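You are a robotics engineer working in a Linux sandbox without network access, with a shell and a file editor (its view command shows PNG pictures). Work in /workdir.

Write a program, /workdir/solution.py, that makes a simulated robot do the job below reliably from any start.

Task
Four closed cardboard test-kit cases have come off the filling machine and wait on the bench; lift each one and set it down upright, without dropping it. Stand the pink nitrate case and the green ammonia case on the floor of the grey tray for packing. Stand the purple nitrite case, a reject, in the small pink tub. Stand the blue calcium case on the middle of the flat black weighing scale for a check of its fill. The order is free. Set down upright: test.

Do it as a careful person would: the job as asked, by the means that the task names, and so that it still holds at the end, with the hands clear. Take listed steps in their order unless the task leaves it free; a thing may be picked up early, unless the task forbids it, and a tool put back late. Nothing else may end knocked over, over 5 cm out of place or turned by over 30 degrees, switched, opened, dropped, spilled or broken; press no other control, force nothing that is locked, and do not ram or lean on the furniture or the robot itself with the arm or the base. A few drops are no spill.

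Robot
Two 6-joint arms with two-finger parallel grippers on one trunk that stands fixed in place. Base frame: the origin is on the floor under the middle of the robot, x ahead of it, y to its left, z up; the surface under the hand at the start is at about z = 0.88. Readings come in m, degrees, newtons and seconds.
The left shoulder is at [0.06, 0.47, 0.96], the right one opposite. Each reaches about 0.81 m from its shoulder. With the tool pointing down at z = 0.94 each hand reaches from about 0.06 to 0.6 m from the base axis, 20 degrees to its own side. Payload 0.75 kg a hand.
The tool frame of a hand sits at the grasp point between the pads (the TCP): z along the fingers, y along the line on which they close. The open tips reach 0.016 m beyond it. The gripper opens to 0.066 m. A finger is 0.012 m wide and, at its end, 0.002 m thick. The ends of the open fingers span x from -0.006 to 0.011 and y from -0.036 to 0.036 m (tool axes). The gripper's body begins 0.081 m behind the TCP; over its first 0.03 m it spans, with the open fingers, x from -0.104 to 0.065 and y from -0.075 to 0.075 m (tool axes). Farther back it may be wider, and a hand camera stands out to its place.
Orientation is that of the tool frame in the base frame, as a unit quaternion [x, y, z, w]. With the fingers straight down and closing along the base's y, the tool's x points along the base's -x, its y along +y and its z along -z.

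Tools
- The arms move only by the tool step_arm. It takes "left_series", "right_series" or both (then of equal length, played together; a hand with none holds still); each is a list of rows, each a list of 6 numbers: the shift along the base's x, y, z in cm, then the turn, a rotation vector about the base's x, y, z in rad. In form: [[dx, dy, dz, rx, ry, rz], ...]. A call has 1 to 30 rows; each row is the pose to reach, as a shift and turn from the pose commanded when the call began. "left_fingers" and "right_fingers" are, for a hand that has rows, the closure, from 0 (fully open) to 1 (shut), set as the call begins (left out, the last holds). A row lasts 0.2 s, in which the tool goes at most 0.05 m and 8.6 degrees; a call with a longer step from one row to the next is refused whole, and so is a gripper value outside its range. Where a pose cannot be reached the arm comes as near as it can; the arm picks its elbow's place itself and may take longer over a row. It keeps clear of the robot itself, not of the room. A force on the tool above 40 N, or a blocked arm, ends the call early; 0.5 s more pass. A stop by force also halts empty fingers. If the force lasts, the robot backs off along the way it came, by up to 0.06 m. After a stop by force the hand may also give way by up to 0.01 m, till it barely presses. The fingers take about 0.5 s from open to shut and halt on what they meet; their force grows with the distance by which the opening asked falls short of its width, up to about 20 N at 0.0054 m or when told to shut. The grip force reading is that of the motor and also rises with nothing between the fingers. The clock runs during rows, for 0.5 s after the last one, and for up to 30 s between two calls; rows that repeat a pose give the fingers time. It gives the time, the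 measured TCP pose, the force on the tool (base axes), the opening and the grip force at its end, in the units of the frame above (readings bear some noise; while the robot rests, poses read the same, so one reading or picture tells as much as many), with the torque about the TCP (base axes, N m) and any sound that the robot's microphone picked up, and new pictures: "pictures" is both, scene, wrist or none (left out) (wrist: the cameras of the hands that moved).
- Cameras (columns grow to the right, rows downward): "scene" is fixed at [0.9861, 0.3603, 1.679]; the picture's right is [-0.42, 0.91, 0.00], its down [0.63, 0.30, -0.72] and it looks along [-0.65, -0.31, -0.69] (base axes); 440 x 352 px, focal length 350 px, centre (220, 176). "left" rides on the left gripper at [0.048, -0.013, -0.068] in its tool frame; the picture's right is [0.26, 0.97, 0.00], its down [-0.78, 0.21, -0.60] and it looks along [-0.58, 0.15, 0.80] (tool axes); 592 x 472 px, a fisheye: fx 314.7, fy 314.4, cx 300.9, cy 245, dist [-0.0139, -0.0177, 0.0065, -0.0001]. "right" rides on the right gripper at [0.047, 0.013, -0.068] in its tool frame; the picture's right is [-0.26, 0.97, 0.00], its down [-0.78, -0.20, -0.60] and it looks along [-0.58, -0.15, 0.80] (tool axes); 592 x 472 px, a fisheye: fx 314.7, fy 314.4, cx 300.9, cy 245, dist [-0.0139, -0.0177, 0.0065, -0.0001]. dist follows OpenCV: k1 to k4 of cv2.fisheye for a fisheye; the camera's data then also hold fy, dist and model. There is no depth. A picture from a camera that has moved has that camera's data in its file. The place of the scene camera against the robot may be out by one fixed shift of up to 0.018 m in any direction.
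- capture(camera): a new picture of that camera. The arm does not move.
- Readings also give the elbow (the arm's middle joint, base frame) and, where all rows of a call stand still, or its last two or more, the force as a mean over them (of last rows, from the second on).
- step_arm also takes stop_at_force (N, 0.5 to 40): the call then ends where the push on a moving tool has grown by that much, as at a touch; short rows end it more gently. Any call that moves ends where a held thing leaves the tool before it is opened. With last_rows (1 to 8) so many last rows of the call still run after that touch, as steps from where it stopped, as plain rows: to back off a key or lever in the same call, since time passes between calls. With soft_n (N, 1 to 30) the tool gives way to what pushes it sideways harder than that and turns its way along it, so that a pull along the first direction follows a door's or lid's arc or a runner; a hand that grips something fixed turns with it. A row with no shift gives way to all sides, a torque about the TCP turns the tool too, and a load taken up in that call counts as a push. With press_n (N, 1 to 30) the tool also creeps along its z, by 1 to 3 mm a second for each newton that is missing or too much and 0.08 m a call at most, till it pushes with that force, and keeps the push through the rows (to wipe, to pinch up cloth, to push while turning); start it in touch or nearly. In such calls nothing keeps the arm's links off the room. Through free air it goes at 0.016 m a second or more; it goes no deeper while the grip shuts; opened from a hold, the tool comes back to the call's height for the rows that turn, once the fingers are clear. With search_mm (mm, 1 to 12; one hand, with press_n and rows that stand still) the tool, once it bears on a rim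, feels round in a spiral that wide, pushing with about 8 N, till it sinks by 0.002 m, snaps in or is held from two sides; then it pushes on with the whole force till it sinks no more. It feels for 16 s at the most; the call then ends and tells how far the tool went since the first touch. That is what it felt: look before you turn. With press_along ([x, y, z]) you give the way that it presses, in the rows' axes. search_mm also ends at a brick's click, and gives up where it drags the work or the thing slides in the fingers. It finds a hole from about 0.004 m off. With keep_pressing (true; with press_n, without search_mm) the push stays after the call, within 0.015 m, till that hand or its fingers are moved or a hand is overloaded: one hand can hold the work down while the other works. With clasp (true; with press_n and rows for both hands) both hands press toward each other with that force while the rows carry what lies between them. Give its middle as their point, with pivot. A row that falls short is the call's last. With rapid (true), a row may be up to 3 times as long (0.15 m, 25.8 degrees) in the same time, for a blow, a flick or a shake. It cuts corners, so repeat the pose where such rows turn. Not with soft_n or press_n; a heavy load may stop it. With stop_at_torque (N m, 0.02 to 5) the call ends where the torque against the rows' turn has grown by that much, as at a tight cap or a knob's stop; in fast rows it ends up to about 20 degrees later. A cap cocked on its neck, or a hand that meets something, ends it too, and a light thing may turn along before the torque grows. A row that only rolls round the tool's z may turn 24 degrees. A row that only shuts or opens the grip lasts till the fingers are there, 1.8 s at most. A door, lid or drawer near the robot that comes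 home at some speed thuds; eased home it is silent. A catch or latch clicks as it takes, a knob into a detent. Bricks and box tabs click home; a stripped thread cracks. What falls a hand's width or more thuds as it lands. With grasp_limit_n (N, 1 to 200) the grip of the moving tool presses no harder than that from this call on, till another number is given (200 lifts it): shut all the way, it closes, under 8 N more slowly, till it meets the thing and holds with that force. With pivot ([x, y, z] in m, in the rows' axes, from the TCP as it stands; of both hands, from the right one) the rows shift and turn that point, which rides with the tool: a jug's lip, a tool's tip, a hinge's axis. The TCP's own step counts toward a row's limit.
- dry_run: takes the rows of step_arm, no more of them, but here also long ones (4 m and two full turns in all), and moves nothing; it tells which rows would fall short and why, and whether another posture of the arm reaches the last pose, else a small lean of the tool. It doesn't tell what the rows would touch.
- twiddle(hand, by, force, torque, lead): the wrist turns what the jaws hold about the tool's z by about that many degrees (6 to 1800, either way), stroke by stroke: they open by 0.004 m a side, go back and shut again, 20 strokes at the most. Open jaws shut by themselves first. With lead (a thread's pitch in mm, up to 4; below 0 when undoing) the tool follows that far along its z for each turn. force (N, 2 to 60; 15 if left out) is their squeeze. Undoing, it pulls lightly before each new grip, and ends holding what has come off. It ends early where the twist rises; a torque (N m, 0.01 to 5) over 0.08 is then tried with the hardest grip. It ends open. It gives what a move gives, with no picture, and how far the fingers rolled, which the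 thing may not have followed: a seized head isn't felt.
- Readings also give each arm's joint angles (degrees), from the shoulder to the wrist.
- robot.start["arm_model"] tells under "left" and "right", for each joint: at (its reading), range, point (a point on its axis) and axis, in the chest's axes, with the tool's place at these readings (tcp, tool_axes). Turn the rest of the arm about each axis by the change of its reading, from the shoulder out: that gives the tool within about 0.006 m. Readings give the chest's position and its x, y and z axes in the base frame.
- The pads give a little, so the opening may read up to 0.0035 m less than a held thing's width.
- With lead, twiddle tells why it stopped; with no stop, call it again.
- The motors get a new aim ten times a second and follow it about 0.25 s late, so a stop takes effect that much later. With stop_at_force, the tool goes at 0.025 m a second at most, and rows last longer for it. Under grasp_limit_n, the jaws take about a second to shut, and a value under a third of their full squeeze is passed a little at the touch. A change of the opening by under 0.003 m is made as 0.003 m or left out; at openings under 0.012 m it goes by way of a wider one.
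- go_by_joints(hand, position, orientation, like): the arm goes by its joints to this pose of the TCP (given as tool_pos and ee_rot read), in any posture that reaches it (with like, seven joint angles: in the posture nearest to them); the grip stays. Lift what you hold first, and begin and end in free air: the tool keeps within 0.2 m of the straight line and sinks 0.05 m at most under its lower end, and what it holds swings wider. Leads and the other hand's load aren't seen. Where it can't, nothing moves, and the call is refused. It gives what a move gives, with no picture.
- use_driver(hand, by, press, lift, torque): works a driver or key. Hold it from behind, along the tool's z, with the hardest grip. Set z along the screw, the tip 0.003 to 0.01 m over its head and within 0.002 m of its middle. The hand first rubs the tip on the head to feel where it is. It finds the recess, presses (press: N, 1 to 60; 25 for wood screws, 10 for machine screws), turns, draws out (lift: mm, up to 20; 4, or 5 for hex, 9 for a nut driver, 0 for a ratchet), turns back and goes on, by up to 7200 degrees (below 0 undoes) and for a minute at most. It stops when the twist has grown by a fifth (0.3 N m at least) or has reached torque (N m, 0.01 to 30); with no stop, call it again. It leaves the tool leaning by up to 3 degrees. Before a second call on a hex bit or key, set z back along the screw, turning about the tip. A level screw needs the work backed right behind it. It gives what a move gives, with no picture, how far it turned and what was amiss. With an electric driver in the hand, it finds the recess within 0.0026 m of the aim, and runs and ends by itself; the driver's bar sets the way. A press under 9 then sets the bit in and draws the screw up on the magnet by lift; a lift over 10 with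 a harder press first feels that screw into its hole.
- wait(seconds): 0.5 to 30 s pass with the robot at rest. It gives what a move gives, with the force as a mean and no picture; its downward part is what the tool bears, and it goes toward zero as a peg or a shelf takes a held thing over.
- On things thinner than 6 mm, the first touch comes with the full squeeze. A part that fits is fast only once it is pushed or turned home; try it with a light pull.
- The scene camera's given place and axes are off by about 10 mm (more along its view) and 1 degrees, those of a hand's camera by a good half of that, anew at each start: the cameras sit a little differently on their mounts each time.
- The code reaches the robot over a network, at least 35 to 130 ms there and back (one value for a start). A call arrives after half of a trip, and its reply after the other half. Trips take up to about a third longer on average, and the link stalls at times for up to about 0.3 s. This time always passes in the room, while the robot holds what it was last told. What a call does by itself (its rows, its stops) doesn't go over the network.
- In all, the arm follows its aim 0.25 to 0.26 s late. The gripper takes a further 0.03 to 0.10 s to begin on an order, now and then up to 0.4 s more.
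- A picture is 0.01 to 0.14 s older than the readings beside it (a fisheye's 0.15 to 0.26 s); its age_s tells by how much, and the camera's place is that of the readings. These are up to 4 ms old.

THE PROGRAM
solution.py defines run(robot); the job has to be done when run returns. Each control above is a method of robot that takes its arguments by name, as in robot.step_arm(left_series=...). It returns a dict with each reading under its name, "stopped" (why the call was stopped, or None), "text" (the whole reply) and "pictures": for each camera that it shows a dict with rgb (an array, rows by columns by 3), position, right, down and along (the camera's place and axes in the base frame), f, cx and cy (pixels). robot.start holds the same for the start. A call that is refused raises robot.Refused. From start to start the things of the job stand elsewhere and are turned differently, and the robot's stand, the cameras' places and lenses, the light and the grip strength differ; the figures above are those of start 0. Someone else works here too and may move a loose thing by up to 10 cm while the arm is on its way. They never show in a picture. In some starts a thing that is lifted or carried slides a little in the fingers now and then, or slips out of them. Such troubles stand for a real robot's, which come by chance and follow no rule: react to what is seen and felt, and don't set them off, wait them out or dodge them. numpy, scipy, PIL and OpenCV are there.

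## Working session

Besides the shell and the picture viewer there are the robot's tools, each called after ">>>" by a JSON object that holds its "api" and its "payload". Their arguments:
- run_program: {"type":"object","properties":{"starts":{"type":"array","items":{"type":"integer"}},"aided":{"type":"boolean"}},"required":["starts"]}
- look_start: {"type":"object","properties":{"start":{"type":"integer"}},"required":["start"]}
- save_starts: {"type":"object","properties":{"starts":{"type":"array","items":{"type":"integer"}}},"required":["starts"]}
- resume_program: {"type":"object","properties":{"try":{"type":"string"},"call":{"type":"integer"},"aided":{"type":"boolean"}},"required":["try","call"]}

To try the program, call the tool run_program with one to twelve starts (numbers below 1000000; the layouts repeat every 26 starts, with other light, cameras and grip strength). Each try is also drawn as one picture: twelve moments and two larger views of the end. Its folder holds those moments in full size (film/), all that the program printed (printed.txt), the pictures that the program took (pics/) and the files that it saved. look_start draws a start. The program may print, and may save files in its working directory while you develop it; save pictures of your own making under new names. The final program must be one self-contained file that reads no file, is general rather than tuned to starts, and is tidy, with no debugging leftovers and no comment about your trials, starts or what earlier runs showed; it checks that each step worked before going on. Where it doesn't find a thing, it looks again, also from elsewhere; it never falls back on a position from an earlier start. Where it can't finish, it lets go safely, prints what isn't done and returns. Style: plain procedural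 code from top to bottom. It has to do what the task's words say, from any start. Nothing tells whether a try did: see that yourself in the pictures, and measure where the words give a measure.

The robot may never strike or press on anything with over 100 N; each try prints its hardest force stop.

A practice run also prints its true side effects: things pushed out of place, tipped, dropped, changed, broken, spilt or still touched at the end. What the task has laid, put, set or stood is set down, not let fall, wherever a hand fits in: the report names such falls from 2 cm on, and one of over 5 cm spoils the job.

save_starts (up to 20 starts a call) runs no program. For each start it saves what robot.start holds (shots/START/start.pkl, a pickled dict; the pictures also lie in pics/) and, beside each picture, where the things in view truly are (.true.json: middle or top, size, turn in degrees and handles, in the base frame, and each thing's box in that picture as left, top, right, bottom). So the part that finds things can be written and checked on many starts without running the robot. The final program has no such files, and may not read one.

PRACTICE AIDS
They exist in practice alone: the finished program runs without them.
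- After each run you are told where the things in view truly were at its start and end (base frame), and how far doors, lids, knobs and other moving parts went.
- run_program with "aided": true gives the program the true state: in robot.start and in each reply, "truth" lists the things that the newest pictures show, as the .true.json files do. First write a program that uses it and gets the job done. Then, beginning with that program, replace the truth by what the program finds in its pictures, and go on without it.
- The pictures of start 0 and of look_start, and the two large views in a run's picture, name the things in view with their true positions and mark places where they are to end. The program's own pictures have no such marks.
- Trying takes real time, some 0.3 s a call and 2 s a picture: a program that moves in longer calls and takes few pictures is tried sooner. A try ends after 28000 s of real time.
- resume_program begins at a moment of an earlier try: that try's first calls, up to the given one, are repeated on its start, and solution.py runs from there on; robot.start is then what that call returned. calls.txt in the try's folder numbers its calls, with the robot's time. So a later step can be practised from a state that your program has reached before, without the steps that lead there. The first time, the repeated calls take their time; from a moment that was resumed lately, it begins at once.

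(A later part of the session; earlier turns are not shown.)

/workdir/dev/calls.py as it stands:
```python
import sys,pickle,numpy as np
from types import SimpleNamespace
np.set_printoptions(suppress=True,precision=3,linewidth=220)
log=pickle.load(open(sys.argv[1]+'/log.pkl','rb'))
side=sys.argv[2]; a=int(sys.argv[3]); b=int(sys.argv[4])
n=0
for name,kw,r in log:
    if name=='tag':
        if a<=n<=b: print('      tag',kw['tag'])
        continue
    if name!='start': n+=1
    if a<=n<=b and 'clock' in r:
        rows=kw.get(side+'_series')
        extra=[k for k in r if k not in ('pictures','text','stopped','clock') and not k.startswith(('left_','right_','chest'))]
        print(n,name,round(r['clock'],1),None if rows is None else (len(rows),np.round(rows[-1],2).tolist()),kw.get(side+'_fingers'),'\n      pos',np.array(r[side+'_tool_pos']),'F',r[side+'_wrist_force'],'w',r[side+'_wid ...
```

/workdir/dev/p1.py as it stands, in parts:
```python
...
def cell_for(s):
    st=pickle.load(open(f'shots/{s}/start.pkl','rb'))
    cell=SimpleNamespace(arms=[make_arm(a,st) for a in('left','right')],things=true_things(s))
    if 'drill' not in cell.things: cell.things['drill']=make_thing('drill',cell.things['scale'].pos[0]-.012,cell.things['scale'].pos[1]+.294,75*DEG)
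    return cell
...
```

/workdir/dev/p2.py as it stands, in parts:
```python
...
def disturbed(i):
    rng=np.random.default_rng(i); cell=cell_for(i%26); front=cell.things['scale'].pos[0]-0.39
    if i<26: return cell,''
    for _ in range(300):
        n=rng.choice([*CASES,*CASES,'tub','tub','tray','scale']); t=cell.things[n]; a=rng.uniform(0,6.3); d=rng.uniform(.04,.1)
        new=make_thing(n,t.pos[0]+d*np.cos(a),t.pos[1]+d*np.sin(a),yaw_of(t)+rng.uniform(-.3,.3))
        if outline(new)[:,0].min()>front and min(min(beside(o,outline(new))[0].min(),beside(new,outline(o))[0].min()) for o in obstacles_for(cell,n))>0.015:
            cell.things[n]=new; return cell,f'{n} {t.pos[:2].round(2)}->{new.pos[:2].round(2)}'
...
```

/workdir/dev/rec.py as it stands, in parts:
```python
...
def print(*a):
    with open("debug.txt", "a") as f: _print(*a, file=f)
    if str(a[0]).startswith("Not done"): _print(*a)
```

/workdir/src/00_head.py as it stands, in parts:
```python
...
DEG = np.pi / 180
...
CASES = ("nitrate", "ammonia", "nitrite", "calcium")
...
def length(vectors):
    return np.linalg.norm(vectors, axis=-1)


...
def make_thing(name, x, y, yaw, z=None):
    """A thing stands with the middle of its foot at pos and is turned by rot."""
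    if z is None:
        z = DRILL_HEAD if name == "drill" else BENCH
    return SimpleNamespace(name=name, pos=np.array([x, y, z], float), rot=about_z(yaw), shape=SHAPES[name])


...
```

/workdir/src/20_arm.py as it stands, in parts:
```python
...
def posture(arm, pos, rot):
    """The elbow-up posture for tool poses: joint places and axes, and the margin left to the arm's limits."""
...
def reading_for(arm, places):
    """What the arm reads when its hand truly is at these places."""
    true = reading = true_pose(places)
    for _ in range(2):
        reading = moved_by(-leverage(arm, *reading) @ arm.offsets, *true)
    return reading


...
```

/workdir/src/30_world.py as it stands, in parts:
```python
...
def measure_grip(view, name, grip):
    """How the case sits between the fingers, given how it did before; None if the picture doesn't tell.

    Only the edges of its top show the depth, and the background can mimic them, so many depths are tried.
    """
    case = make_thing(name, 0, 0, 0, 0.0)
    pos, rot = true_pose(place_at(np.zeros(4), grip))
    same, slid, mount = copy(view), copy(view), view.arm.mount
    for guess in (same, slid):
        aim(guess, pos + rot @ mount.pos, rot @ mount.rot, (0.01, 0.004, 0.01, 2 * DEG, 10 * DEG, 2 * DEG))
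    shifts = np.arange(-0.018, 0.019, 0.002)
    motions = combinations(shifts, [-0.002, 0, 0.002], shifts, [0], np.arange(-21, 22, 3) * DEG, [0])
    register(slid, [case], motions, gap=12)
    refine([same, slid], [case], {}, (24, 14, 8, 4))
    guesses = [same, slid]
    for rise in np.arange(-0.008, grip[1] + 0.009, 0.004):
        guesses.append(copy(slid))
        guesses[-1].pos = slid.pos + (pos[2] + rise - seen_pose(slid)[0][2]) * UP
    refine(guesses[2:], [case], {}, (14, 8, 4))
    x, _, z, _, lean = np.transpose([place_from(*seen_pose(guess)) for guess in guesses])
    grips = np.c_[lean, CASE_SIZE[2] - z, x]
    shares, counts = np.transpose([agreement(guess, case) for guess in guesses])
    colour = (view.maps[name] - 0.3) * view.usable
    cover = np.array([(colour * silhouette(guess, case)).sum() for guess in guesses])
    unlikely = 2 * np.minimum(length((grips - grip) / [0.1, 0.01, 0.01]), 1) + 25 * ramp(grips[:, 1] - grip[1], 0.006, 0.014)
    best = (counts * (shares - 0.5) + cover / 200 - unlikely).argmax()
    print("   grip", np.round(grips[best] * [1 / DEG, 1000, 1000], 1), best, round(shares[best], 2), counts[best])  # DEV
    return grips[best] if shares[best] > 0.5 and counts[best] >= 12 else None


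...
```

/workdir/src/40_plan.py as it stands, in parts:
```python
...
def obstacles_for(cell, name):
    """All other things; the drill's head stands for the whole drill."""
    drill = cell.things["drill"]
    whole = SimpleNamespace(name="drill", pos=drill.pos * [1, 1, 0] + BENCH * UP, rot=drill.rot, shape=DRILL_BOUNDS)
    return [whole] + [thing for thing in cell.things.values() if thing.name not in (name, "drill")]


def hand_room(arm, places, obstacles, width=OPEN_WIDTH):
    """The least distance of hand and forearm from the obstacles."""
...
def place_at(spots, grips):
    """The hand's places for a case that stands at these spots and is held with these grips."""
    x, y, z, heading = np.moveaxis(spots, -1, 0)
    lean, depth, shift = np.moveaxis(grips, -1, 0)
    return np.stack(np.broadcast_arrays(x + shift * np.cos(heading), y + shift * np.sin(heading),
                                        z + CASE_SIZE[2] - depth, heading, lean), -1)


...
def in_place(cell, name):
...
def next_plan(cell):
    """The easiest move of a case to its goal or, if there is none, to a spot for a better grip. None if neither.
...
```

```bash
cd /workdir && sed -i 's|best = (counts \* (shares - 0.5) + cover / 200 - unlikely).argmax()|best = (counts.max() * (shares - 0.5) + cover / 200 - unlikely).argmax()|' src/30_world.py && grep -n "counts.max" src/30_world.py && cat > dev/p6.py <<'E'
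from p2 import *
import lib; lib.print=lambda *a:None
def slack(arm,place):
    pos,rot=reading_for(arm,place); return 1000*(arm.upper+arm.fore-length(posture(arm,pos,rot).wrist-arm.shoulder))
def one(i):
    cell,what=disturbed(i); out=[]; cell.lost=set(); cell.failed={n:[] for n in CASES}; cell.homes=[cell.things[n].pos for n in CASES]; t0=time.time()
    for _ in range(10):
        p=next_plan(cell)
        if not p: break
        g=p.grip*[1/DEG,1e3,1e3]; e=place_at(p.end,p.grip)
        r=min(hand_room(p.arm,place_at(s,p.grip),obstacles_for(cell,p.name)) for s in(p.start,p.end))*1e3
        out.append(f"{p.name[:3]+p.name[4]}/{p.arm.side[0]} {p.cost:.1f}"+(f"[{g[0]:.0f},{g[1]:.0f},{g[2]:.0f}] sl{slack(p.arm,e):.0f} rm{r:.0f}" if p.cost>1.9 or p.name=='calcium' else '')+(f' SPARE {p.end[:2].round(2)}' if p.spare else ''))
        cell.things[p.name]=make_thing(p.name,p.end[0],p.end[1],p.end[3],p.end[2])
    return f'{i} '+' | '.join(out)+f' {time.time()-t0:.0f}s '+' '.join([n+'!' for n in CASES if not in_place(cell,n)])
if __name__=='__main__':
    print('\n'.join(Pool(2).map(one,range(26),1)))
    a=cell_for(0).arms[0]; print(a.upper,a.fore,a.hand,a.shoulder)
E
python3 dev/p6.py; python3 dev/calls.py runs/025_start238 right 112 130 | cut -c1-150
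```

```text
236:    best = (counts.max() * (shares - 0.5) + cover / 200 - unlikely).argmax()
0 cali/r 1.0[55,28,0] sl20 rm39 | nita/r 0.5 | ammn/l 0.5 | niti/l 0.7 2s 
1 ammn/l 0.5 | niti/l 0.6 | nita/r 1.0 | cali/r 1.3[60,28,0] sl20 rm38 1s 
2 nita/r 0.5 | cali/r 0.8[55,28,0] sl20 rm83 | ammn/l 0.6 | niti/l 0.6 2s 
3 nita/r 0.6 | cali/r 1.5[40,28,-22] sl24 rm45 | ammn/l 0.8 | niti/l 1.0 2s 
4 ammn/l 0.5 | niti/l 0.6 | nita/r 1.6 | cali/r 8.5[65,14,0] sl9 rm13 1s 
5 cali/r 2.0[45,20,0] sl17 rm15 | nita/r 0.4 | niti/l 0.7 | ammn/l 0.8 2s 
6 nita/r 0.5 | cali/r 1.7[40,28,-22] sl24 rm29 | niti/l 0.6 | ammn/l 1.3 2s 
7 cali/r 1.5[40,28,-22] sl23 rm37 | nita/r 0.5 | niti/l 0.7 | ammn/l 0.8 3s 
8 nita/r 0.4 | cali/r 1.3[60,28,0] sl17 rm51 | niti/l 0.8 | ammn/l 1.3 2s 
9 nita/r 0.5 | cali/r 1.7[65,28,0] sl31 rm36 | niti/l 0.7 | ammn/l 0.5 1s 
10 nita/r 0.5 | niti/l 0.6 | ammn/l 0.7 | cali/r 2.8[50,20,-22] sl21 rm18 1s 
11 cali/r 1.2[55,28,0] sl17 rm35 | nita/r 0.5 | niti/l 0.7 | ammn/l 0.9 3s 
12 cali/r 1.2[55,28,0] sl17 rm35 | nita/r 0.5 | ammn/l 0.5 | niti/l 0.7 2s 
13 nita/r 0.5 | cali/r 1.4[55,28,0] sl17 rm35 | ammn/l 0.7 | niti/l 0.6 1s 
14 cali/r 2.2[55,28,-22] sl27 rm20 | nita/r 0.4 | niti/l 0.7 | ammn/l 1.0 2s 
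15 cali/r 0.5[40,28,0] sl29 rm38 | nita/r 0.4 | niti/l 0.7 | ammn/l 1.3 3s 
16 cali/r 1.2[55,28,0] sl18 rm33 | nita/r 0.4 | ammn/l 0.7 | niti/l 0.6 2s 
17 nita/r 0.4 | niti/l 0.7 | ammn/l 1.4 | cali/r 6.2[50,14,-22] sl13 rm9 1s 
18 nita/r 0.5 | ammn/l 0.6 | niti/l 0.6 | cali/r 6.7[45,28,-22] sl11 rm56 1s 
19 cali/r 2.3[55,20,0] sl18 rm18 | nita/r 0.5 | ammn/l 0.6 | niti/l 0.6 2s 
20 cali/r 1.6[40,28,-22] sl23 rm34 | nita/r 0.5 | niti/l 0.6 | ammn/l 0.7 2s 
21 nita/r 0.7 | cali/r 1.8[65,28,0] sl12 rm38 | ammn/l 1.8 | niti/l 0.7 1s 
22 niti/l 0.7 | ammn/l 0.8 | nita/r 1.7 | cali/r 1.4[60,28,0] sl20 rm38 2s 
23 cali/r 0.8[50,28,0] sl30 rm40 | nita/r 0.5 | niti/l 0.7 | ammn/l 0.8 2s 
24 cali/r 1.7[50,28,-22] sl23 rm30 | niti/l 0.6 | ammn/l 0.7 | nita/r 2.8[20,28,-22] sl149 rm11 3s 
25 nita/r 0.4 | ammn/l 0.6 | niti/l 0.6 | cali/r 6.9[45,28,-22] sl11 rm32 1s 
0.3058458108263051 0.30001863275470075 0.19971204270148557 [0.06 0.47 0.96]
112 step_arm 198.0 (4, [0.0, 0.0, 0.0, 0.0, 0.0, 0.0]) 0.0 
      pos [0.425 0.056 0.991] F [8.7, 10.8, 5.2] w 0.0659 q [52.3, 33.7, 0.0, 62.6, 13.4, 45.1, -21.5] elb [0.1921, -0.299, 1.176] None ["right joints
113 step_arm 201.0 (12, [-1.93, -5.2, 6.49, -0.0, 0.0, -0.0]) None 
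      pos [0.406 0.008 1.034] F [14.6, 18.2, 2.9] w 0.0659 q [50.6, 22.9, 0.0, 71.4, 13.7, 49.4, -22.3] elb [0.1689, -0.337, 1.213] None ["right joint
      tag back
114 step_arm 201.8 (1, [0.0, 0.0, 0.0, 0.0, 0.0, 0.0]) None 
      pos [0.406 0.008 1.034] F [13.5, 17.3, 2.3] w 0.0659 q [50.6, 22.9, 0.0, 71.5, 13.7, 49.4, -22.3] elb [0.1689, -0.337, 1.213] None ["right joint
115 step_arm 208.8 (30, [3.07, -9.42, 13.79, 0.2, -0.42, -1.64]) None 
      pos [ 0.436 -0.088  1.19 ] F [-2.6, -5.5, -2.6] w 0.0659 q [64.9, 40.7, 0.0, 23.6, -66.5, 102.7, 68.1] elb [0.1623, -0.2519, 1.149] None ["right
116 step_arm 210.9 (8, [0.72, -1.79, -12.86, -0.0, -0.07, -0.39]) None 
      pos [ 0.442 -0.108  1.066] F [2.7, 7.0, 6.5] w 0.0659 q [62.6, 47.8, 0.0, 37.2, -67.3, 110.8, 97.5] elb [0.181, -0.2369, 1.118] None ["right joi
117 step_arm 211.9 (2, [0.13, 0.24, -0.42, -0.0, 0.01, 0.0]) None 
      pos [ 0.444 -0.105  1.056] F [-14.9, -29.8, -6.5] w 0.0659 q [62.5, 49.3, 0.0, 36.2, -67.2, 110.8, 96.8] elb [0.183, -0.234, 1.11] None ["right 
118 step_arm 212.9 (2, [-0.04, -0.08, 0.5, 0.01, 0.0, -0.0]) None 
      pos [ 0.444 -0.106  1.062] F [-14.2, -27.3, -6.3] w 0.0659 q [62.5, 49.3, 0.0, 34.9, -67.2, 111.1, 96.3] elb [0.183, -0.234, 1.11] None ["right 
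      tag pre
119 step_arm 213.7 (1, [0.0, 0.0, 0.0, 0.0, 0.0, 0.0]) None 
      pos [ 0.444 -0.106  1.062] F [-14.2, -26.6, -6.5] w 0.0659 q [62.5, 49.4, 0.0, 34.8, -67.2, 111.1, 96.3] elb [0.183, -0.234, 1.11] None ["right 
120 step_arm 215.6 (5, [1.18, -1.83, -2.15, -0.0, 0.0, 0.04]) None 
      pos [ 0.455 -0.121  1.026] F [14.8, 28.5, 1.5] w 0.0659 q [60.9, 45.1, 0.0, 49.9, -64.8, 104.3, 103.2] elb [0.1841, -0.2481, 1.13] None ["right 
121 step_arm 216.8 (3, [0.05, -0.28, 1.45, 0.03, -0.02, 0.0]) None 
      pos [ 0.456 -0.123  1.04 ] F [14.4, 28.1, 2.9] w 0.0659 q [60.8, 43.4, 0.0, 49.9, -64.8, 103.8, 103.2] elb [0.1819, -0.252, 1.1371] None ["right
      tag pre
122 step_arm 217.6 (1, [0.0, 0.0, 0.0, 0.0, 0.0, 0.0]) None 
      pos [ 0.456 -0.123  1.04 ] F [13.9, 26.5, 2.1] w 0.0659 q [60.8, 43.4, 0.0, 50.0, -64.8, 103.8, 103.2] elb [0.1819, -0.252, 1.1371] None ["right
123 step_arm 218.9 (2, [0.04, -0.19, 0.03, -0.0, -0.0, -0.0]) None 
      pos [ 0.456 -0.124  1.04 ] F [14.6, 28.3, 3.3] w 0.0659 q [60.6, 43.0, 0.0, 50.6, -64.8, 103.6, 103.2] elb [0.1821, -0.254, 1.1391] None ["right
124 step_arm 221.3 (9, [2.88, -3.03, -4.25, -0.0, -0.0, 0.0]) None 
      pos [ 0.482 -0.157  0.996] F [13.2, 23.7, -1.3] w 0.0659 q [56.4, 41.4, 0.0, 62.2, -64.2, 95.9, 110.6] elb [0.194, -0.2682, 1.1461] None ["right
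125 step_arm 222.3 (2, [0.29, 0.24, 0.16, -0.0, -0.0, 0.01]) None 
      pos [ 0.484 -0.158  0.998] F [-5.8, -5.4, -6.1] w 0.0659 q [56.3, 41.3, 0.0, 62.2, -64.5, 95.7, 110.4] elb [0.1949, -0.2681, 1.1461] None ["righ
126 step_arm 223.2 (2, [0.1, 0.3, -0.01, 0.0, 0.0, 0.0]) None 
      pos [ 0.487 -0.155  1.004] F [-8.0, -9.7, -5.6] w 0.0659 q [56.2, 41.3, 0.0, 60.8, -64.5, 95.6, 109.4] elb [0.1949, -0.2681, 1.1461] None ["righ
127 step_arm 224.8 (4, [0.0, 0.0, 0.0, 0.0, 0.0, 0.0]) 1.0 
      pos [ 0.487 -0.155  1.004] F [-3.7, -6.0, -0.3] w 0.0443 q [56.1, 41.3, 0.0, 60.7, -64.4, 95.6, 109.3] elb [0.1951, -0.2688, 1.146] None ["right
128 step_arm 226.4 (5, [0.0, 0.0, 3.0, 0.0, 0.0, 0.0]) None 
      pos [ 0.489 -0.152  1.024] F [-4.8, -7.8, -9.5] w 0.0443 q [56.1, 41.2, 0.0, 56.6, -64.5, 97.2, 104.9] elb [0.1951, -0.2688, 1.146] None ["right
      tag load
129 step_arm 227.2 (1, [0.0, 0.0, 0.0, 0.0, 0.0, 0.0]) None 
      pos [ 0.489 -0.152  1.025] F [-4.1, -6.5, -8.0] w 0.0443 q [56.1, 41.2, 0.0, 56.5, -64.5, 97.3, 104.9] elb [0.1951, -0.2688, 1.146] None ["left 
130 step_arm 230.5 (9, [-0.14, -0.16, 10.92, -0.0, -0.0, -0.01]) None 
      pos [ 0.488 -0.155  1.151] F [-16.2, -25.2, -12.5] w 0.0443 q [56.1, 44.6, 0.0, 25.9, -70.2, 107.6, 80.8] elb [0.201, -0.2599, 1.132] None ["rig
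```

```bash
cd /workdir; ls; wc -l src/*.py solution.py dev/final_024.py; cat build.sh
```

```text
__pycache__
build.sh
dev
pics
runs
sheet.py
shots
solution.py
src
src_v1
src_v2
start0
summ.py
tmp
   115 src/00_head.py
   349 src/10_see.py
   251 src/20_arm.py
   246 src/30_world.py
   183 src/40_plan.py
   242 src/50_act.py
  1416 solution.py
  1367 dev/final_024.py
  4169 total
#!/bin/sh
cd /workdir
case "$1" in
final) cat src/*.py | grep -v '# DEV' > solution.py;;
fault) cat src/*.py dev/rec.py dev/fault.py > solution.py;;
*) cat src/*.py dev/rec.py > solution.py;;
esac
python3 -m py_compile solution.py && wc -l solution.py
```

```bash
cd /workdir; cat src/40_plan.py
```

```text
# ---------------------------------------------------------------- choosing grips and spots
#
# A grip is [lean, depth, shift]: the hand's lean against the case, and how far the pads
# sit under its top and ahead of its middle. A spot is [x, y, z, heading] of a case's foot.

# Balls (x, y, z, radius in the tool frame) that cover a finger, from its inner face, and the hand.
FINGER_BALLS = np.array([[0.005, 0.0, 0.012, 0.005], [0.004, 0.001, 0.0, 0.008],
                         [-0.004, 0.007, -0.02, 0.009], [0.010, 0.007, -0.02, 0.009],
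                         [-0.007, 0.012, -0.033, 0.010], [0.016, 0.012, -0.033, 0.010],
                         [-0.011, 0.016, -0.046, 0.012], [0.021, 0.016, -0.046, 0.012],
                         [-0.015, 0.022, -0.062, 0.014], [0.018, 0.022, -0.062, 0.014]])
HAND_BALLS = np.array([[x, y, -0.086, 0.019] for x in (-0.013, 0.013) for y in np.linspace(-0.06, 0.06, 5)]
                      + [[0.052, y, -0.08, 0.02] for y in (-0.01, 0.01)]
                      + [[x, 0.0, -0.125, 0.035] for x in (-0.085, -0.05, 0.0)] + [[0.0, 0.0, -0.16, 0.038]])
# A strong lean with the pads ahead of the middle would put the camera against the case.
GRIPS = np.array([[lean * DEG, depth, shift] for lean in range(0, 75, 5) for depth in (0.014, 0.02, 0.028)
                  for shift in (-0.022, 0.0, 0.022) if shift <= 0 or lean <= 30])
# The highest cost of a move that is planned, and of one that is carried on with a case in the hand.
WORKABLE, BEARABLE = 25, 300


def obstacles_for(cell, name):
    """All other things; the drill's head stands for the whole drill."""
    drill = cell.things["drill"]
    whole = SimpleNamespace(name="drill", pos=drill.pos * [1, 1, 0] + BENCH * UP, rot=drill.rot, shape=DRILL_BOUNDS)
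    return [whole] + [thing for thing in cell.things.values() if thing.name not in (name, "drill")]


def hand_room(arm, places, obstacles, width=OPEN_WIDTH):
    """The least distance of hand and forearm from the obstacles."""
    pos, rot = true_pose(places)
    pose = posture(arm, pos, rot)
    finger = FINGER_BALLS + [0, width / 2, 0, 0]
    balls = np.vstack([finger, finger * [1, -1, 1, 1], HAND_BALLS])
    centres = np.concatenate([pos[..., None, :] + balls[:, :3] @ np.swapaxes(rot, -1, -2),
                              np.linspace(pose.wrist, pose.elbow, 5, axis=-2)], -2)
    radii = np.r_[balls[:, 3], np.full(5, 0.04)]
    return np.min([(distance_to(thing, centres) - radii).min(-1) for thing in obstacles], 0)


def case_room(spots, obstacles):
    """The least distance from the obstacles of a case that stands at these spots."""
    rim = rim_of(SHAPES[CASES[0]])
    x, y = np.linspace(rim, np.roll(rim, -1, 0), 4, endpoint=False).reshape(-1, 2).T
    c, s = np.cos(spots[..., 3:]), np.sin(spots[..., 3:])
    points = spots[..., None, :3] + np.stack([c * x - s * y, s * x + c * y, 0 * c * x], -1)
    return np.min([distance_to(thing, points).min(-1) for thing in obstacles], 0)


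def place_at(spots, grips):
    """The hand's places for a case that stands at these spots and is held with these grips."""
    x, y, z, heading = np.moveaxis(spots, -1, 0)
    lean, depth, shift = np.moveaxis(grips, -1, 0)
    return np.stack(np.broadcast_arrays(x + shift * np.cos(heading), y + shift * np.sin(heading),
                                        z + CASE_SIZE[2] - depth, heading, lean), -1)


def drawn_back(places, rise=0.065):
    """Places from which the open hand comes in along its fingers, or goes out to."""
    back = rise * np.tan(np.clip(places[..., 4], 0, 45 * DEG))
    heading = places[..., 3]
    return places + np.stack(np.broadcast_arrays(-back * np.cos(heading), -back * np.sin(heading), rise, 0, 0), -1)


def strain(room, comfort):
    """A cost that is one where there is just that much room, and grows without bound as the room runs out."""
    return (comfort / np.maximum(room, 1e-6)) ** 2


def visit_costs(cell, arm, name, grips, spots):
    """For each grip and spot, how hard it is to come and go with the open hand, and to lift the case clear."""
    places, obstacles = place_at(spots, grips[:, None]), obstacles_for(cell, name)
    out, up = drawn_back(places), places.copy()
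    up[..., 2] += np.where(spots[:, 2] > FLOORS["tray"], 0.02, 0.11)
    costs = 0.5 * strain(np.minimum.reduce([ease(arm, places), ease(arm, out), ease(arm, up) + 0.004]), 0.008)
    able = costs < BEARABLE
    costs[able] += strain(np.minimum(hand_room(arm, places[able], obstacles),
                                     hand_room(arm, (2 * places + out)[able] / 3, obstacles)), 0.014)
    return costs


def pick_costs(cell, arm, name, spots):
    """For each grip and spot, the cost of taking the case from there. Leans that have failed with it cost more."""
    lean, depth, shift = GRIPS.T
    own = ((lean - 20 * DEG) / (45 * DEG)) ** 2 + ((0.028 - depth) / 0.012) ** 2 + (shift / 0.025) ** 2
    own += sum(np.abs(lean - failed) < 8 * DEG for failed in cell.failed[name])
    return own[:, None] + visit_costs(cell, arm, name, GRIPS, spots)


def put_costs(cell, arm, name, grips, spots):
    """For each grip and spot, the cost of standing the case there."""
    others = [thing for thing in obstacles_for(cell, name) if thing.name != "scale" or spots[0, 2] < FLOORS["scale"]]
    costs = np.tile(strain(case_room(spots, others), 0.02), (len(grips), 1))
    costs[:, np.abs(wrap(spots[:, 3] - bearing(arm, spots))) > 115 * DEG] = np.inf
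    useful = costs[0] < BEARABLE
    costs[:, useful] += visit_costs(cell, arm, name, grips, spots[useful])
    return costs


def middle_of(goal):
    """The middle of a container, or of the scale's pan, which ends short of the display on the far side."""
    ahead = goal.rot[:2, 0] * np.sign(goal.rot[0, 0])
    return goal.pos[:2] - (PAN_OFFSET * ahead if goal.name == "scale" else 0)


def spots_at(goal):
    """Spots where a case may stand at a goal, at headings all round. In the tray it keeps to one half."""
    offsets = [(u, v) for u in (-0.075, -0.06, 0.06, 0.075) for v in (-0.02, 0, 0.02)] if goal.name == "tray" else [(0, 0)]
    points = middle_of(goal) + np.array(offsets) @ goal.rot[:2, :2].T
    return np.array([[*point, FLOORS[goal.name], yaw_of(goal) + angle * DEG]
                     for point in points for angle in range(0, 360, 10)])


def spare_spots(cell):
    """Spots where a case can wait: where cases stood at first, and in the tray, which both arms reach."""
    homes = [[*home, angle * DEG] for home in cell.homes if floor_at(cell, home) == BENCH for angle in range(0, 360, 10)]
    return np.array([*homes, *spots_at(cell.things["tray"])])


def plan_move(cell, arm, name, spots, onward=0.0):
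    """The easiest way for this arm to take the case to one of the spots, each with the cost of going on from it."""
    case = cell.things[name]
    starts = np.array([[*case.pos, yaw_of(case) + flip] for flip in (0, np.pi)])
    picks = pick_costs(cell, arm, name, starts)
    able = picks.min(1) <= max(WORKABLE, np.sort(picks.min(1))[0])
    puts = put_costs(cell, arm, name, GRIPS[able], spots) + onward
    costs = picks[able].min(1) + puts.min(1)
    best = costs.argmin()
    return SimpleNamespace(name=name, arm=arm, cost=costs[best], grip=GRIPS[able][best], spare=np.ndim(onward) > 0,
                           start=starts[picks[able][best].argmin()], end=spots[puts[best].argmin()])


def onward_costs(cell, name, spots):
    """For each spot, the cost of taking the case from there to its goal, by either arm and from either end."""
    ends = spots_at(cell.things[GOALS[name]])
    costs = []
    for arm in cell.arms:
        puts = put_costs(cell, arm, name, GRIPS, ends).min(1)[:, None]
        costs += [(pick_costs(cell, arm, name, spots + [0, 0, 0, flip]) + puts).min(0) for flip in (0, np.pi)]
    return np.min(costs, 0)


def in_place(cell, name):
    case, goal = cell.things[name], cell.things[GOALS[name]]
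    if cell.lost & {name, goal.name}:
        return False
    if goal.name == "scale":
        return length(case.pos[:2] - middle_of(goal)) < 0.02
    return beside(goal, case.pos)[0] < -0.02


def next_plan(cell):
    """The easiest move of a case to its goal or, if there is none, to a spot for a better grip. None if neither.

    The calcium case goes early, as the far way to the scale leads over the tray.
    """
    waiting = [name for name in CASES if not cell.lost & {name, GOALS[name]} and not in_place(cell, name)]
    plans = [plan_move(cell, arm, name, spots_at(cell.things[GOALS[name]])) for name in waiting for arm in cell.arms]
    if not any(plan.cost < WORKABLE for plan in plans):
        spots = spare_spots(cell)
        plans = [plan_move(cell, arm, name, spots, onward)
                 for name in waiting for onward in [onward_costs(cell, name, spots)] for arm in cell.arms]
    workable = [plan for plan in plans if plan.cost < WORKABLE]
    return min(workable, key=lambda plan: plan.cost - 2 * (plan.name == "calcium"), default=None)


def choose_spot(cell, plan):
    """Suit the plan's end to the grip and the bench as they now are; a spare spot has to do if the goal won't."""
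    plan.spare = plan.spare or GOALS[plan.name] in cell.lost
    spots = spare_spots(cell) if plan.spare else spots_at(cell.things[GOALS[plan.name]])
    costs = put_costs(cell, plan.arm, plan.name, plan.grip[None], spots)[0]
    costs += np.minimum(length(spots[:, :2] - plan.end[:2]) / 0.03, 3) ** 2
    costs += (wrap(spots[:, 3] - plan.end[3]) / (30 * DEG)) ** 2
    print("   spot", plan.spare, round(costs.min(), 1), spots[costs.argmin()])  # DEV
    if costs.min() < BEARABLE:
        plan.end = spots[costs.argmin()]
    elif plan.spare:
        plan.end = plan.start
    else:
        plan.spare, plan.end = True, plan.start
        choose_spot(cell, plan)
```

```bash
cd /workdir; cat src/50_act.py
```

```text
# ---------------------------------------------------------------- doing the job

# Places of the left hand for looking over the bench; it waits at the last. The right hand's are mirrored.
LOOKS = np.array([(0.37, 0.33, 1.17, -25, 0), (0.42, 0.13, 1.16, -42, 28), (0.27, 0.14, 1.17, -65, 5),
                  (0.22, 0.22, 1.18, 15, 0), (0.24, 0.36, 1.19, -12, 0)]) * [1, 1, 1, DEG, DEG]
MORE_LOOKS = np.array([(0.28, 0.46, 1.18, 20, 0), (0.42, 0.42, 1.17, -50, 0),
                       (0.45, 0.24, 1.17, -20, 10)]) * [1, 1, 1, DEG, DEG]


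def go_together(cell, arms, place):
    follow(cell, [(arm, route(arm, place_of(arm), place * [1, arm.sign, 1, arm.sign, 1], TRAVEL_HEIGHT)) for arm in arms])


def park(cell, arms):
    away = [arm for arm in arms if length(place_of(arm)[:3] - LOOKS[-1, :3] * [1, arm.sign, 1]) > 0.05]
    if away:
        go_together(cell, away, LOOKS[-1])


def tour(cell, arms, places):
    """Shots of these hands' cameras from each of the places."""
    shots = []
    for place in places:
        go_together(cell, arms, place)
        pictures = step(cell, **{arm.side + "_series": [[0.0] * 6] for arm in arms}, pictures="wrist")["pictures"]
        shots += [shot_of(arm, pictures[arm.side]) for arm in arms]
    return shots


def survey(cell):
    """Look the bench over with both hands, and map it."""
    pictures = cell.robot.start["pictures"]
    first = scene_view(cell, pictures["scene"])
    shots = [shot_of(arm, pictures[arm.side]) for arm in cell.arms] + tour(cell, cell.arms, LOOKS)
    for arm in cell.arms:
        own = [shot.picture for shot in shots if shot.arm is arm]
        arm.mount, arm.gains = fit_mount(own, arm.mount), white_balance(own, arm.mount)
    map_bench(cell, scene_view(cell, cell.robot.capture(camera="scene")["pictures"]["scene"]), shots)
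    remember(cell, cell.scene)
    remember(cell, first)


def look_again(cell, held=None):
    """Look the bench over from more places with the free hands, and find what is lost."""
    free = [arm for arm in cell.arms if not holding(arm)]
    print("  LOOK AGAIN", cell.lost, held)  # DEV
    note(cell, free[0], "tour", None)  # DEV
    views = [hand_view(shot) for shot in tour(cell, free, [*MORE_LOOKS, *LOOKS])] + look(cell, cell.arms)
    review(cell, views, held)
    views = [pinned(view) for view in views]
    cell.things["drill"] = search(views, "drill", cell.things["drill"].pos[:2], 0.13)
    cell.lost.discard("drill")
    for name in (*FLOORS, *CASES):
        if name in cell.lost:
            find_again(cell, views, name)


def close_in(cell, plan):
    """Bring the open fingers round the case, guided by the hand's camera. False if anything isn't as expected."""
    arm, case = plan.arm, cell.things[plan.name]
    grasp = place_at(plan.start, plan.grip)
    if not go(cell, arm, drawn_back(grasp)):
        return False
    for rise in (0.065, 0.042):
        settle(cell, arm, drawn_back(grasp, rise), 0.003)
        note(cell, arm, "pre", plan)  # DEV
        views = look(cell, [arm])
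        if not review(cell, views):
            return False
        share, count = agreement(views[0], case, cell.things.values())
        print("  close in", round(share, 2), count)  # DEV
        if share < 0.55 or count < 30:
            return False
        learn_offsets(arm, views[:1])
        (pos, rot), (seen_pos, seen_rot) = hand_pose(arm), seen_pose(views[0])
        grasp = place_at(np.r_[case.pos, plan.start[3] + wrap(yaw_of(case) - plan.start[3], np.pi)], plan.grip)
        grasp[:3] = pos + rot @ seen_rot.T @ (grasp[:3] - seen_pos)
        grasp[3] += turn_of(rot @ seen_rot.T)[2]
    settle(cell, arm, drawn_back(grasp, 0.042))
    return settle(cell, arm, grasp) < 0.008


def take(cell, plan):
    """Grip the case and lift it a little. False if it isn't in the fingers then."""
    arm = plan.arm
    set_fingers(cell, arm, 1.0)
    print("  closed", arm.width)  # DEV
    if holding(arm):
        nudge(cell, arm, 0.03 * UP)
    return holding(arm)


def check_load(cell, plan):
    """Measure how the held case sits, and look at the bench. False if the case is gone or a thing has been moved."""
    arm = plan.arm
    note(cell, arm, "load", plan)  # DEV
    views = look(cell, sorted(cell.arms, key=lambda other: other is not arm))
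    if not holding(arm):
        return False
    grip = measure_grip(views[0], plan.name, plan.grip)
    if grip is not None:
        plan.grip = grip
    put_on_map(cell, held_case(arm, plan.name, plan.grip))
    return review(cell, views, plan.name)


def carry(cell, plan, spot):
    """Lift the case clear and hold it over a spot. False if it doesn't get there."""
    arm = plan.arm
    start, end = place_of(arm), place_at(spot, plan.grip)
    hover = raised_to(arm, end, CARRY_HEIGHT if spot[2] < FLOORS["scale"] else end[2] + 0.045, end[2] + 0.025)
    if length(hover[:3] - start[:3]) > 0.02 or abs(wrap(hover[3] - start[3])) > 12 * DEG:
        top = raised_to(arm, start, CARRY_HEIGHT, start[2])
        if not (holding(arm) and follow(cell, [(arm, [start, top])], 0.02)):
            return False
        settle(cell, arm, top, 0.008)
        if not (holding(arm) and go(cell, arm, hover, CARRY_HEIGHT, 0.022)):
            return False
    settle(cell, arm, hover, 0.004)
    return holding(arm)


def lower(cell, plan, down_to):
    """Lower the case in shrinking steps till it is that far over its spot or is borne; gives the gap that is left.

    The joints' friction hides a light touch from the force reading, but the hand then lags behind its steps.
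    A nearly straight arm lags more, and would answer sideways corrections with jumps in height.
    """
    arm, end = plan.arm, place_at(plan.end, plan.grip)
    straight = length(posture(arm, arm.pos, arm.rot).wrist - arm.shoulder) > 0.92 * (arm.upper + arm.fore)
    most_lag, steer_above = (0.045, 0.05) if straight else (0.03, 0.008)
    lag = 0.0
    for _ in range(24):
        gap = place_of(arm)[2] - end[2]
        if gap < down_to or lag > np.interp(gap, [0.004, 0.015], [0.007, most_lag]) or not holding(arm):
            break
        drop, before = np.clip(0.5 * gap, 0.005, 0.05), arm.pos[2]
        pos, rot = reading_for(arm, end + [0, 0, gap, 0, 0])
        steer = float(gap > steer_above)
        nudge(cell, arm, steer * (pos - arm.pos) - drop * UP, steer * turn_of(rot @ arm.rot.T))
        sunk = before - arm.pos[2]
        lag = lag + drop - max(sunk, 0) if sunk < 0.002 else 0.0
        print(f"   down gap {1000 * (place_of(arm)[2] - end[2]):.1f} lag {1000 * lag:.1f} f {arm.force[2]}")  # DEV
    if lag > 0.005:
        nudge(cell, arm, (lag - 0.004) / 2 * UP)
    print(f"   eased gap {1000 * (place_of(arm)[2] - end[2]):.1f} f {arm.force[2]}")  # DEV
    return place_of(arm)[2] - end[2]


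def set_down(cell, plan):
    """Carry the case to its spot and lower it there, with checks on the way. False if it doesn't stand there then."""
    choose_spot(cell, plan)
    if not (carry(cell, plan, plan.end) and check_load(cell, plan)):
        return False
    choose_spot(cell, plan)
    if not (carry(cell, plan, plan.end) and lower(cell, plan, 0.025) < 0.03 and check_load(cell, plan)):
        return False
    return lower(cell, plan, -0.012) < 0.015 and holding(plan.arm)


def put_back(cell, plan):
    """Lower the case to where it was taken from. False if it slips out."""
    plan.end = plan.start
    lower(cell, plan, -0.012)
    return holding(plan.arm)


def deliver(cell, plan):
    """Stand the held case down: at its goal if that can be done, else at a spare spot. False if it slips out.

    A case that has slid to the fingertips goes straight back for a new grip. Whenever something
    is amiss on the way, it waits over the place it came from while the other hand looks again.
    """
    calm = check_load(cell, plan)
    if plan.grip[1] < 0.008:
        return put_back(cell, plan)
    for attempt in range(5):
        if calm and set_down(cell, plan):
            return True
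        if not carry(cell, plan, plan.start) and not holding(plan.arm):
            return False
        cell.lost.add(GOALS[plan.name])
        check_load(cell, plan)
        look_again(cell, plan.name)
        calm, plan.spare = holding(plan.arm), plan.spare or attempt >= 2
    return put_back(cell, plan)


def let_go(cell, arm):
    """Open the hand and draw it out along its fingers."""
    for _ in range(3):
        if arm.width < OPEN_WIDTH - 0.004:
            set_fingers(cell, arm, 0.0)
    here = place_of(arm)
    if here[2] < BENCH + 0.16:
        follow(cell, [(arm, [here, drawn_back(here)])], 0.012)


def move_case(cell, plan):
    """One go at a case. The hand is open and clear of it afterwards, and the map tells whether it stands."""
    arm, name = plan.arm, plan.name
    print(name, arm.side, round(plan.cost, 1), plan.grip, plan.start, plan.end, plan.spare)  # DEV
    park(cell, [other for other in cell.arms if other is not arm])
    taken = close_in(cell, plan) and take(cell, plan)
    if taken and deliver(cell, plan):
        put_on_map(cell, make_thing(name, *plan.end[[0, 1, 3, 2]]))
        let_go(cell, arm)
        note(cell, arm, "back", plan)  # DEV
        review(cell, look(cell, [arm]))
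        return
    print("  FAILED", taken, arm.width)  # DEV
    if taken:
        put_on_map(cell, make_thing(name, *place_of(arm)[[0, 1, 3]]))
    let_go(cell, arm)
    if not cell.lost:
        cell.failed[name].append(plan.grip[0])
    cell.lost.add(name)


def run(robot):
    picture = robot.start["pictures"]["scene"]
    cell = SimpleNamespace(robot=robot, arms=[make_arm(side, robot.start) for side in ("left", "right")],
                           scene=SimpleNamespace(pos=picture["position"], rot=camera_axes(picture), doubt=(0.015, DEG),
                                                 gains=white_balance([picture])),
                           things={}, lost=set(), vouched=set(), failed={name: [] for name in CASES},
                           memory=np.zeros(picture["rgb"].shape, np.float32))
    survey(cell)
    for _ in range(14):
        if cell.lost:
            look_again(cell)
        plan = next_plan(cell)
        if plan:
            move_case(cell, plan)
            continue
        park(cell, cell.arms)
        note(cell, cell.arms[0], "final", None)  # DEV
        if review(cell, look(cell, cell.arms)):
            break
    park(cell, cell.arms)
    for name in CASES:
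        if not in_place(cell, name):
            print(f"Not done: the {name} case was not seen standing at its place, the {GOALS[name]}.")
```

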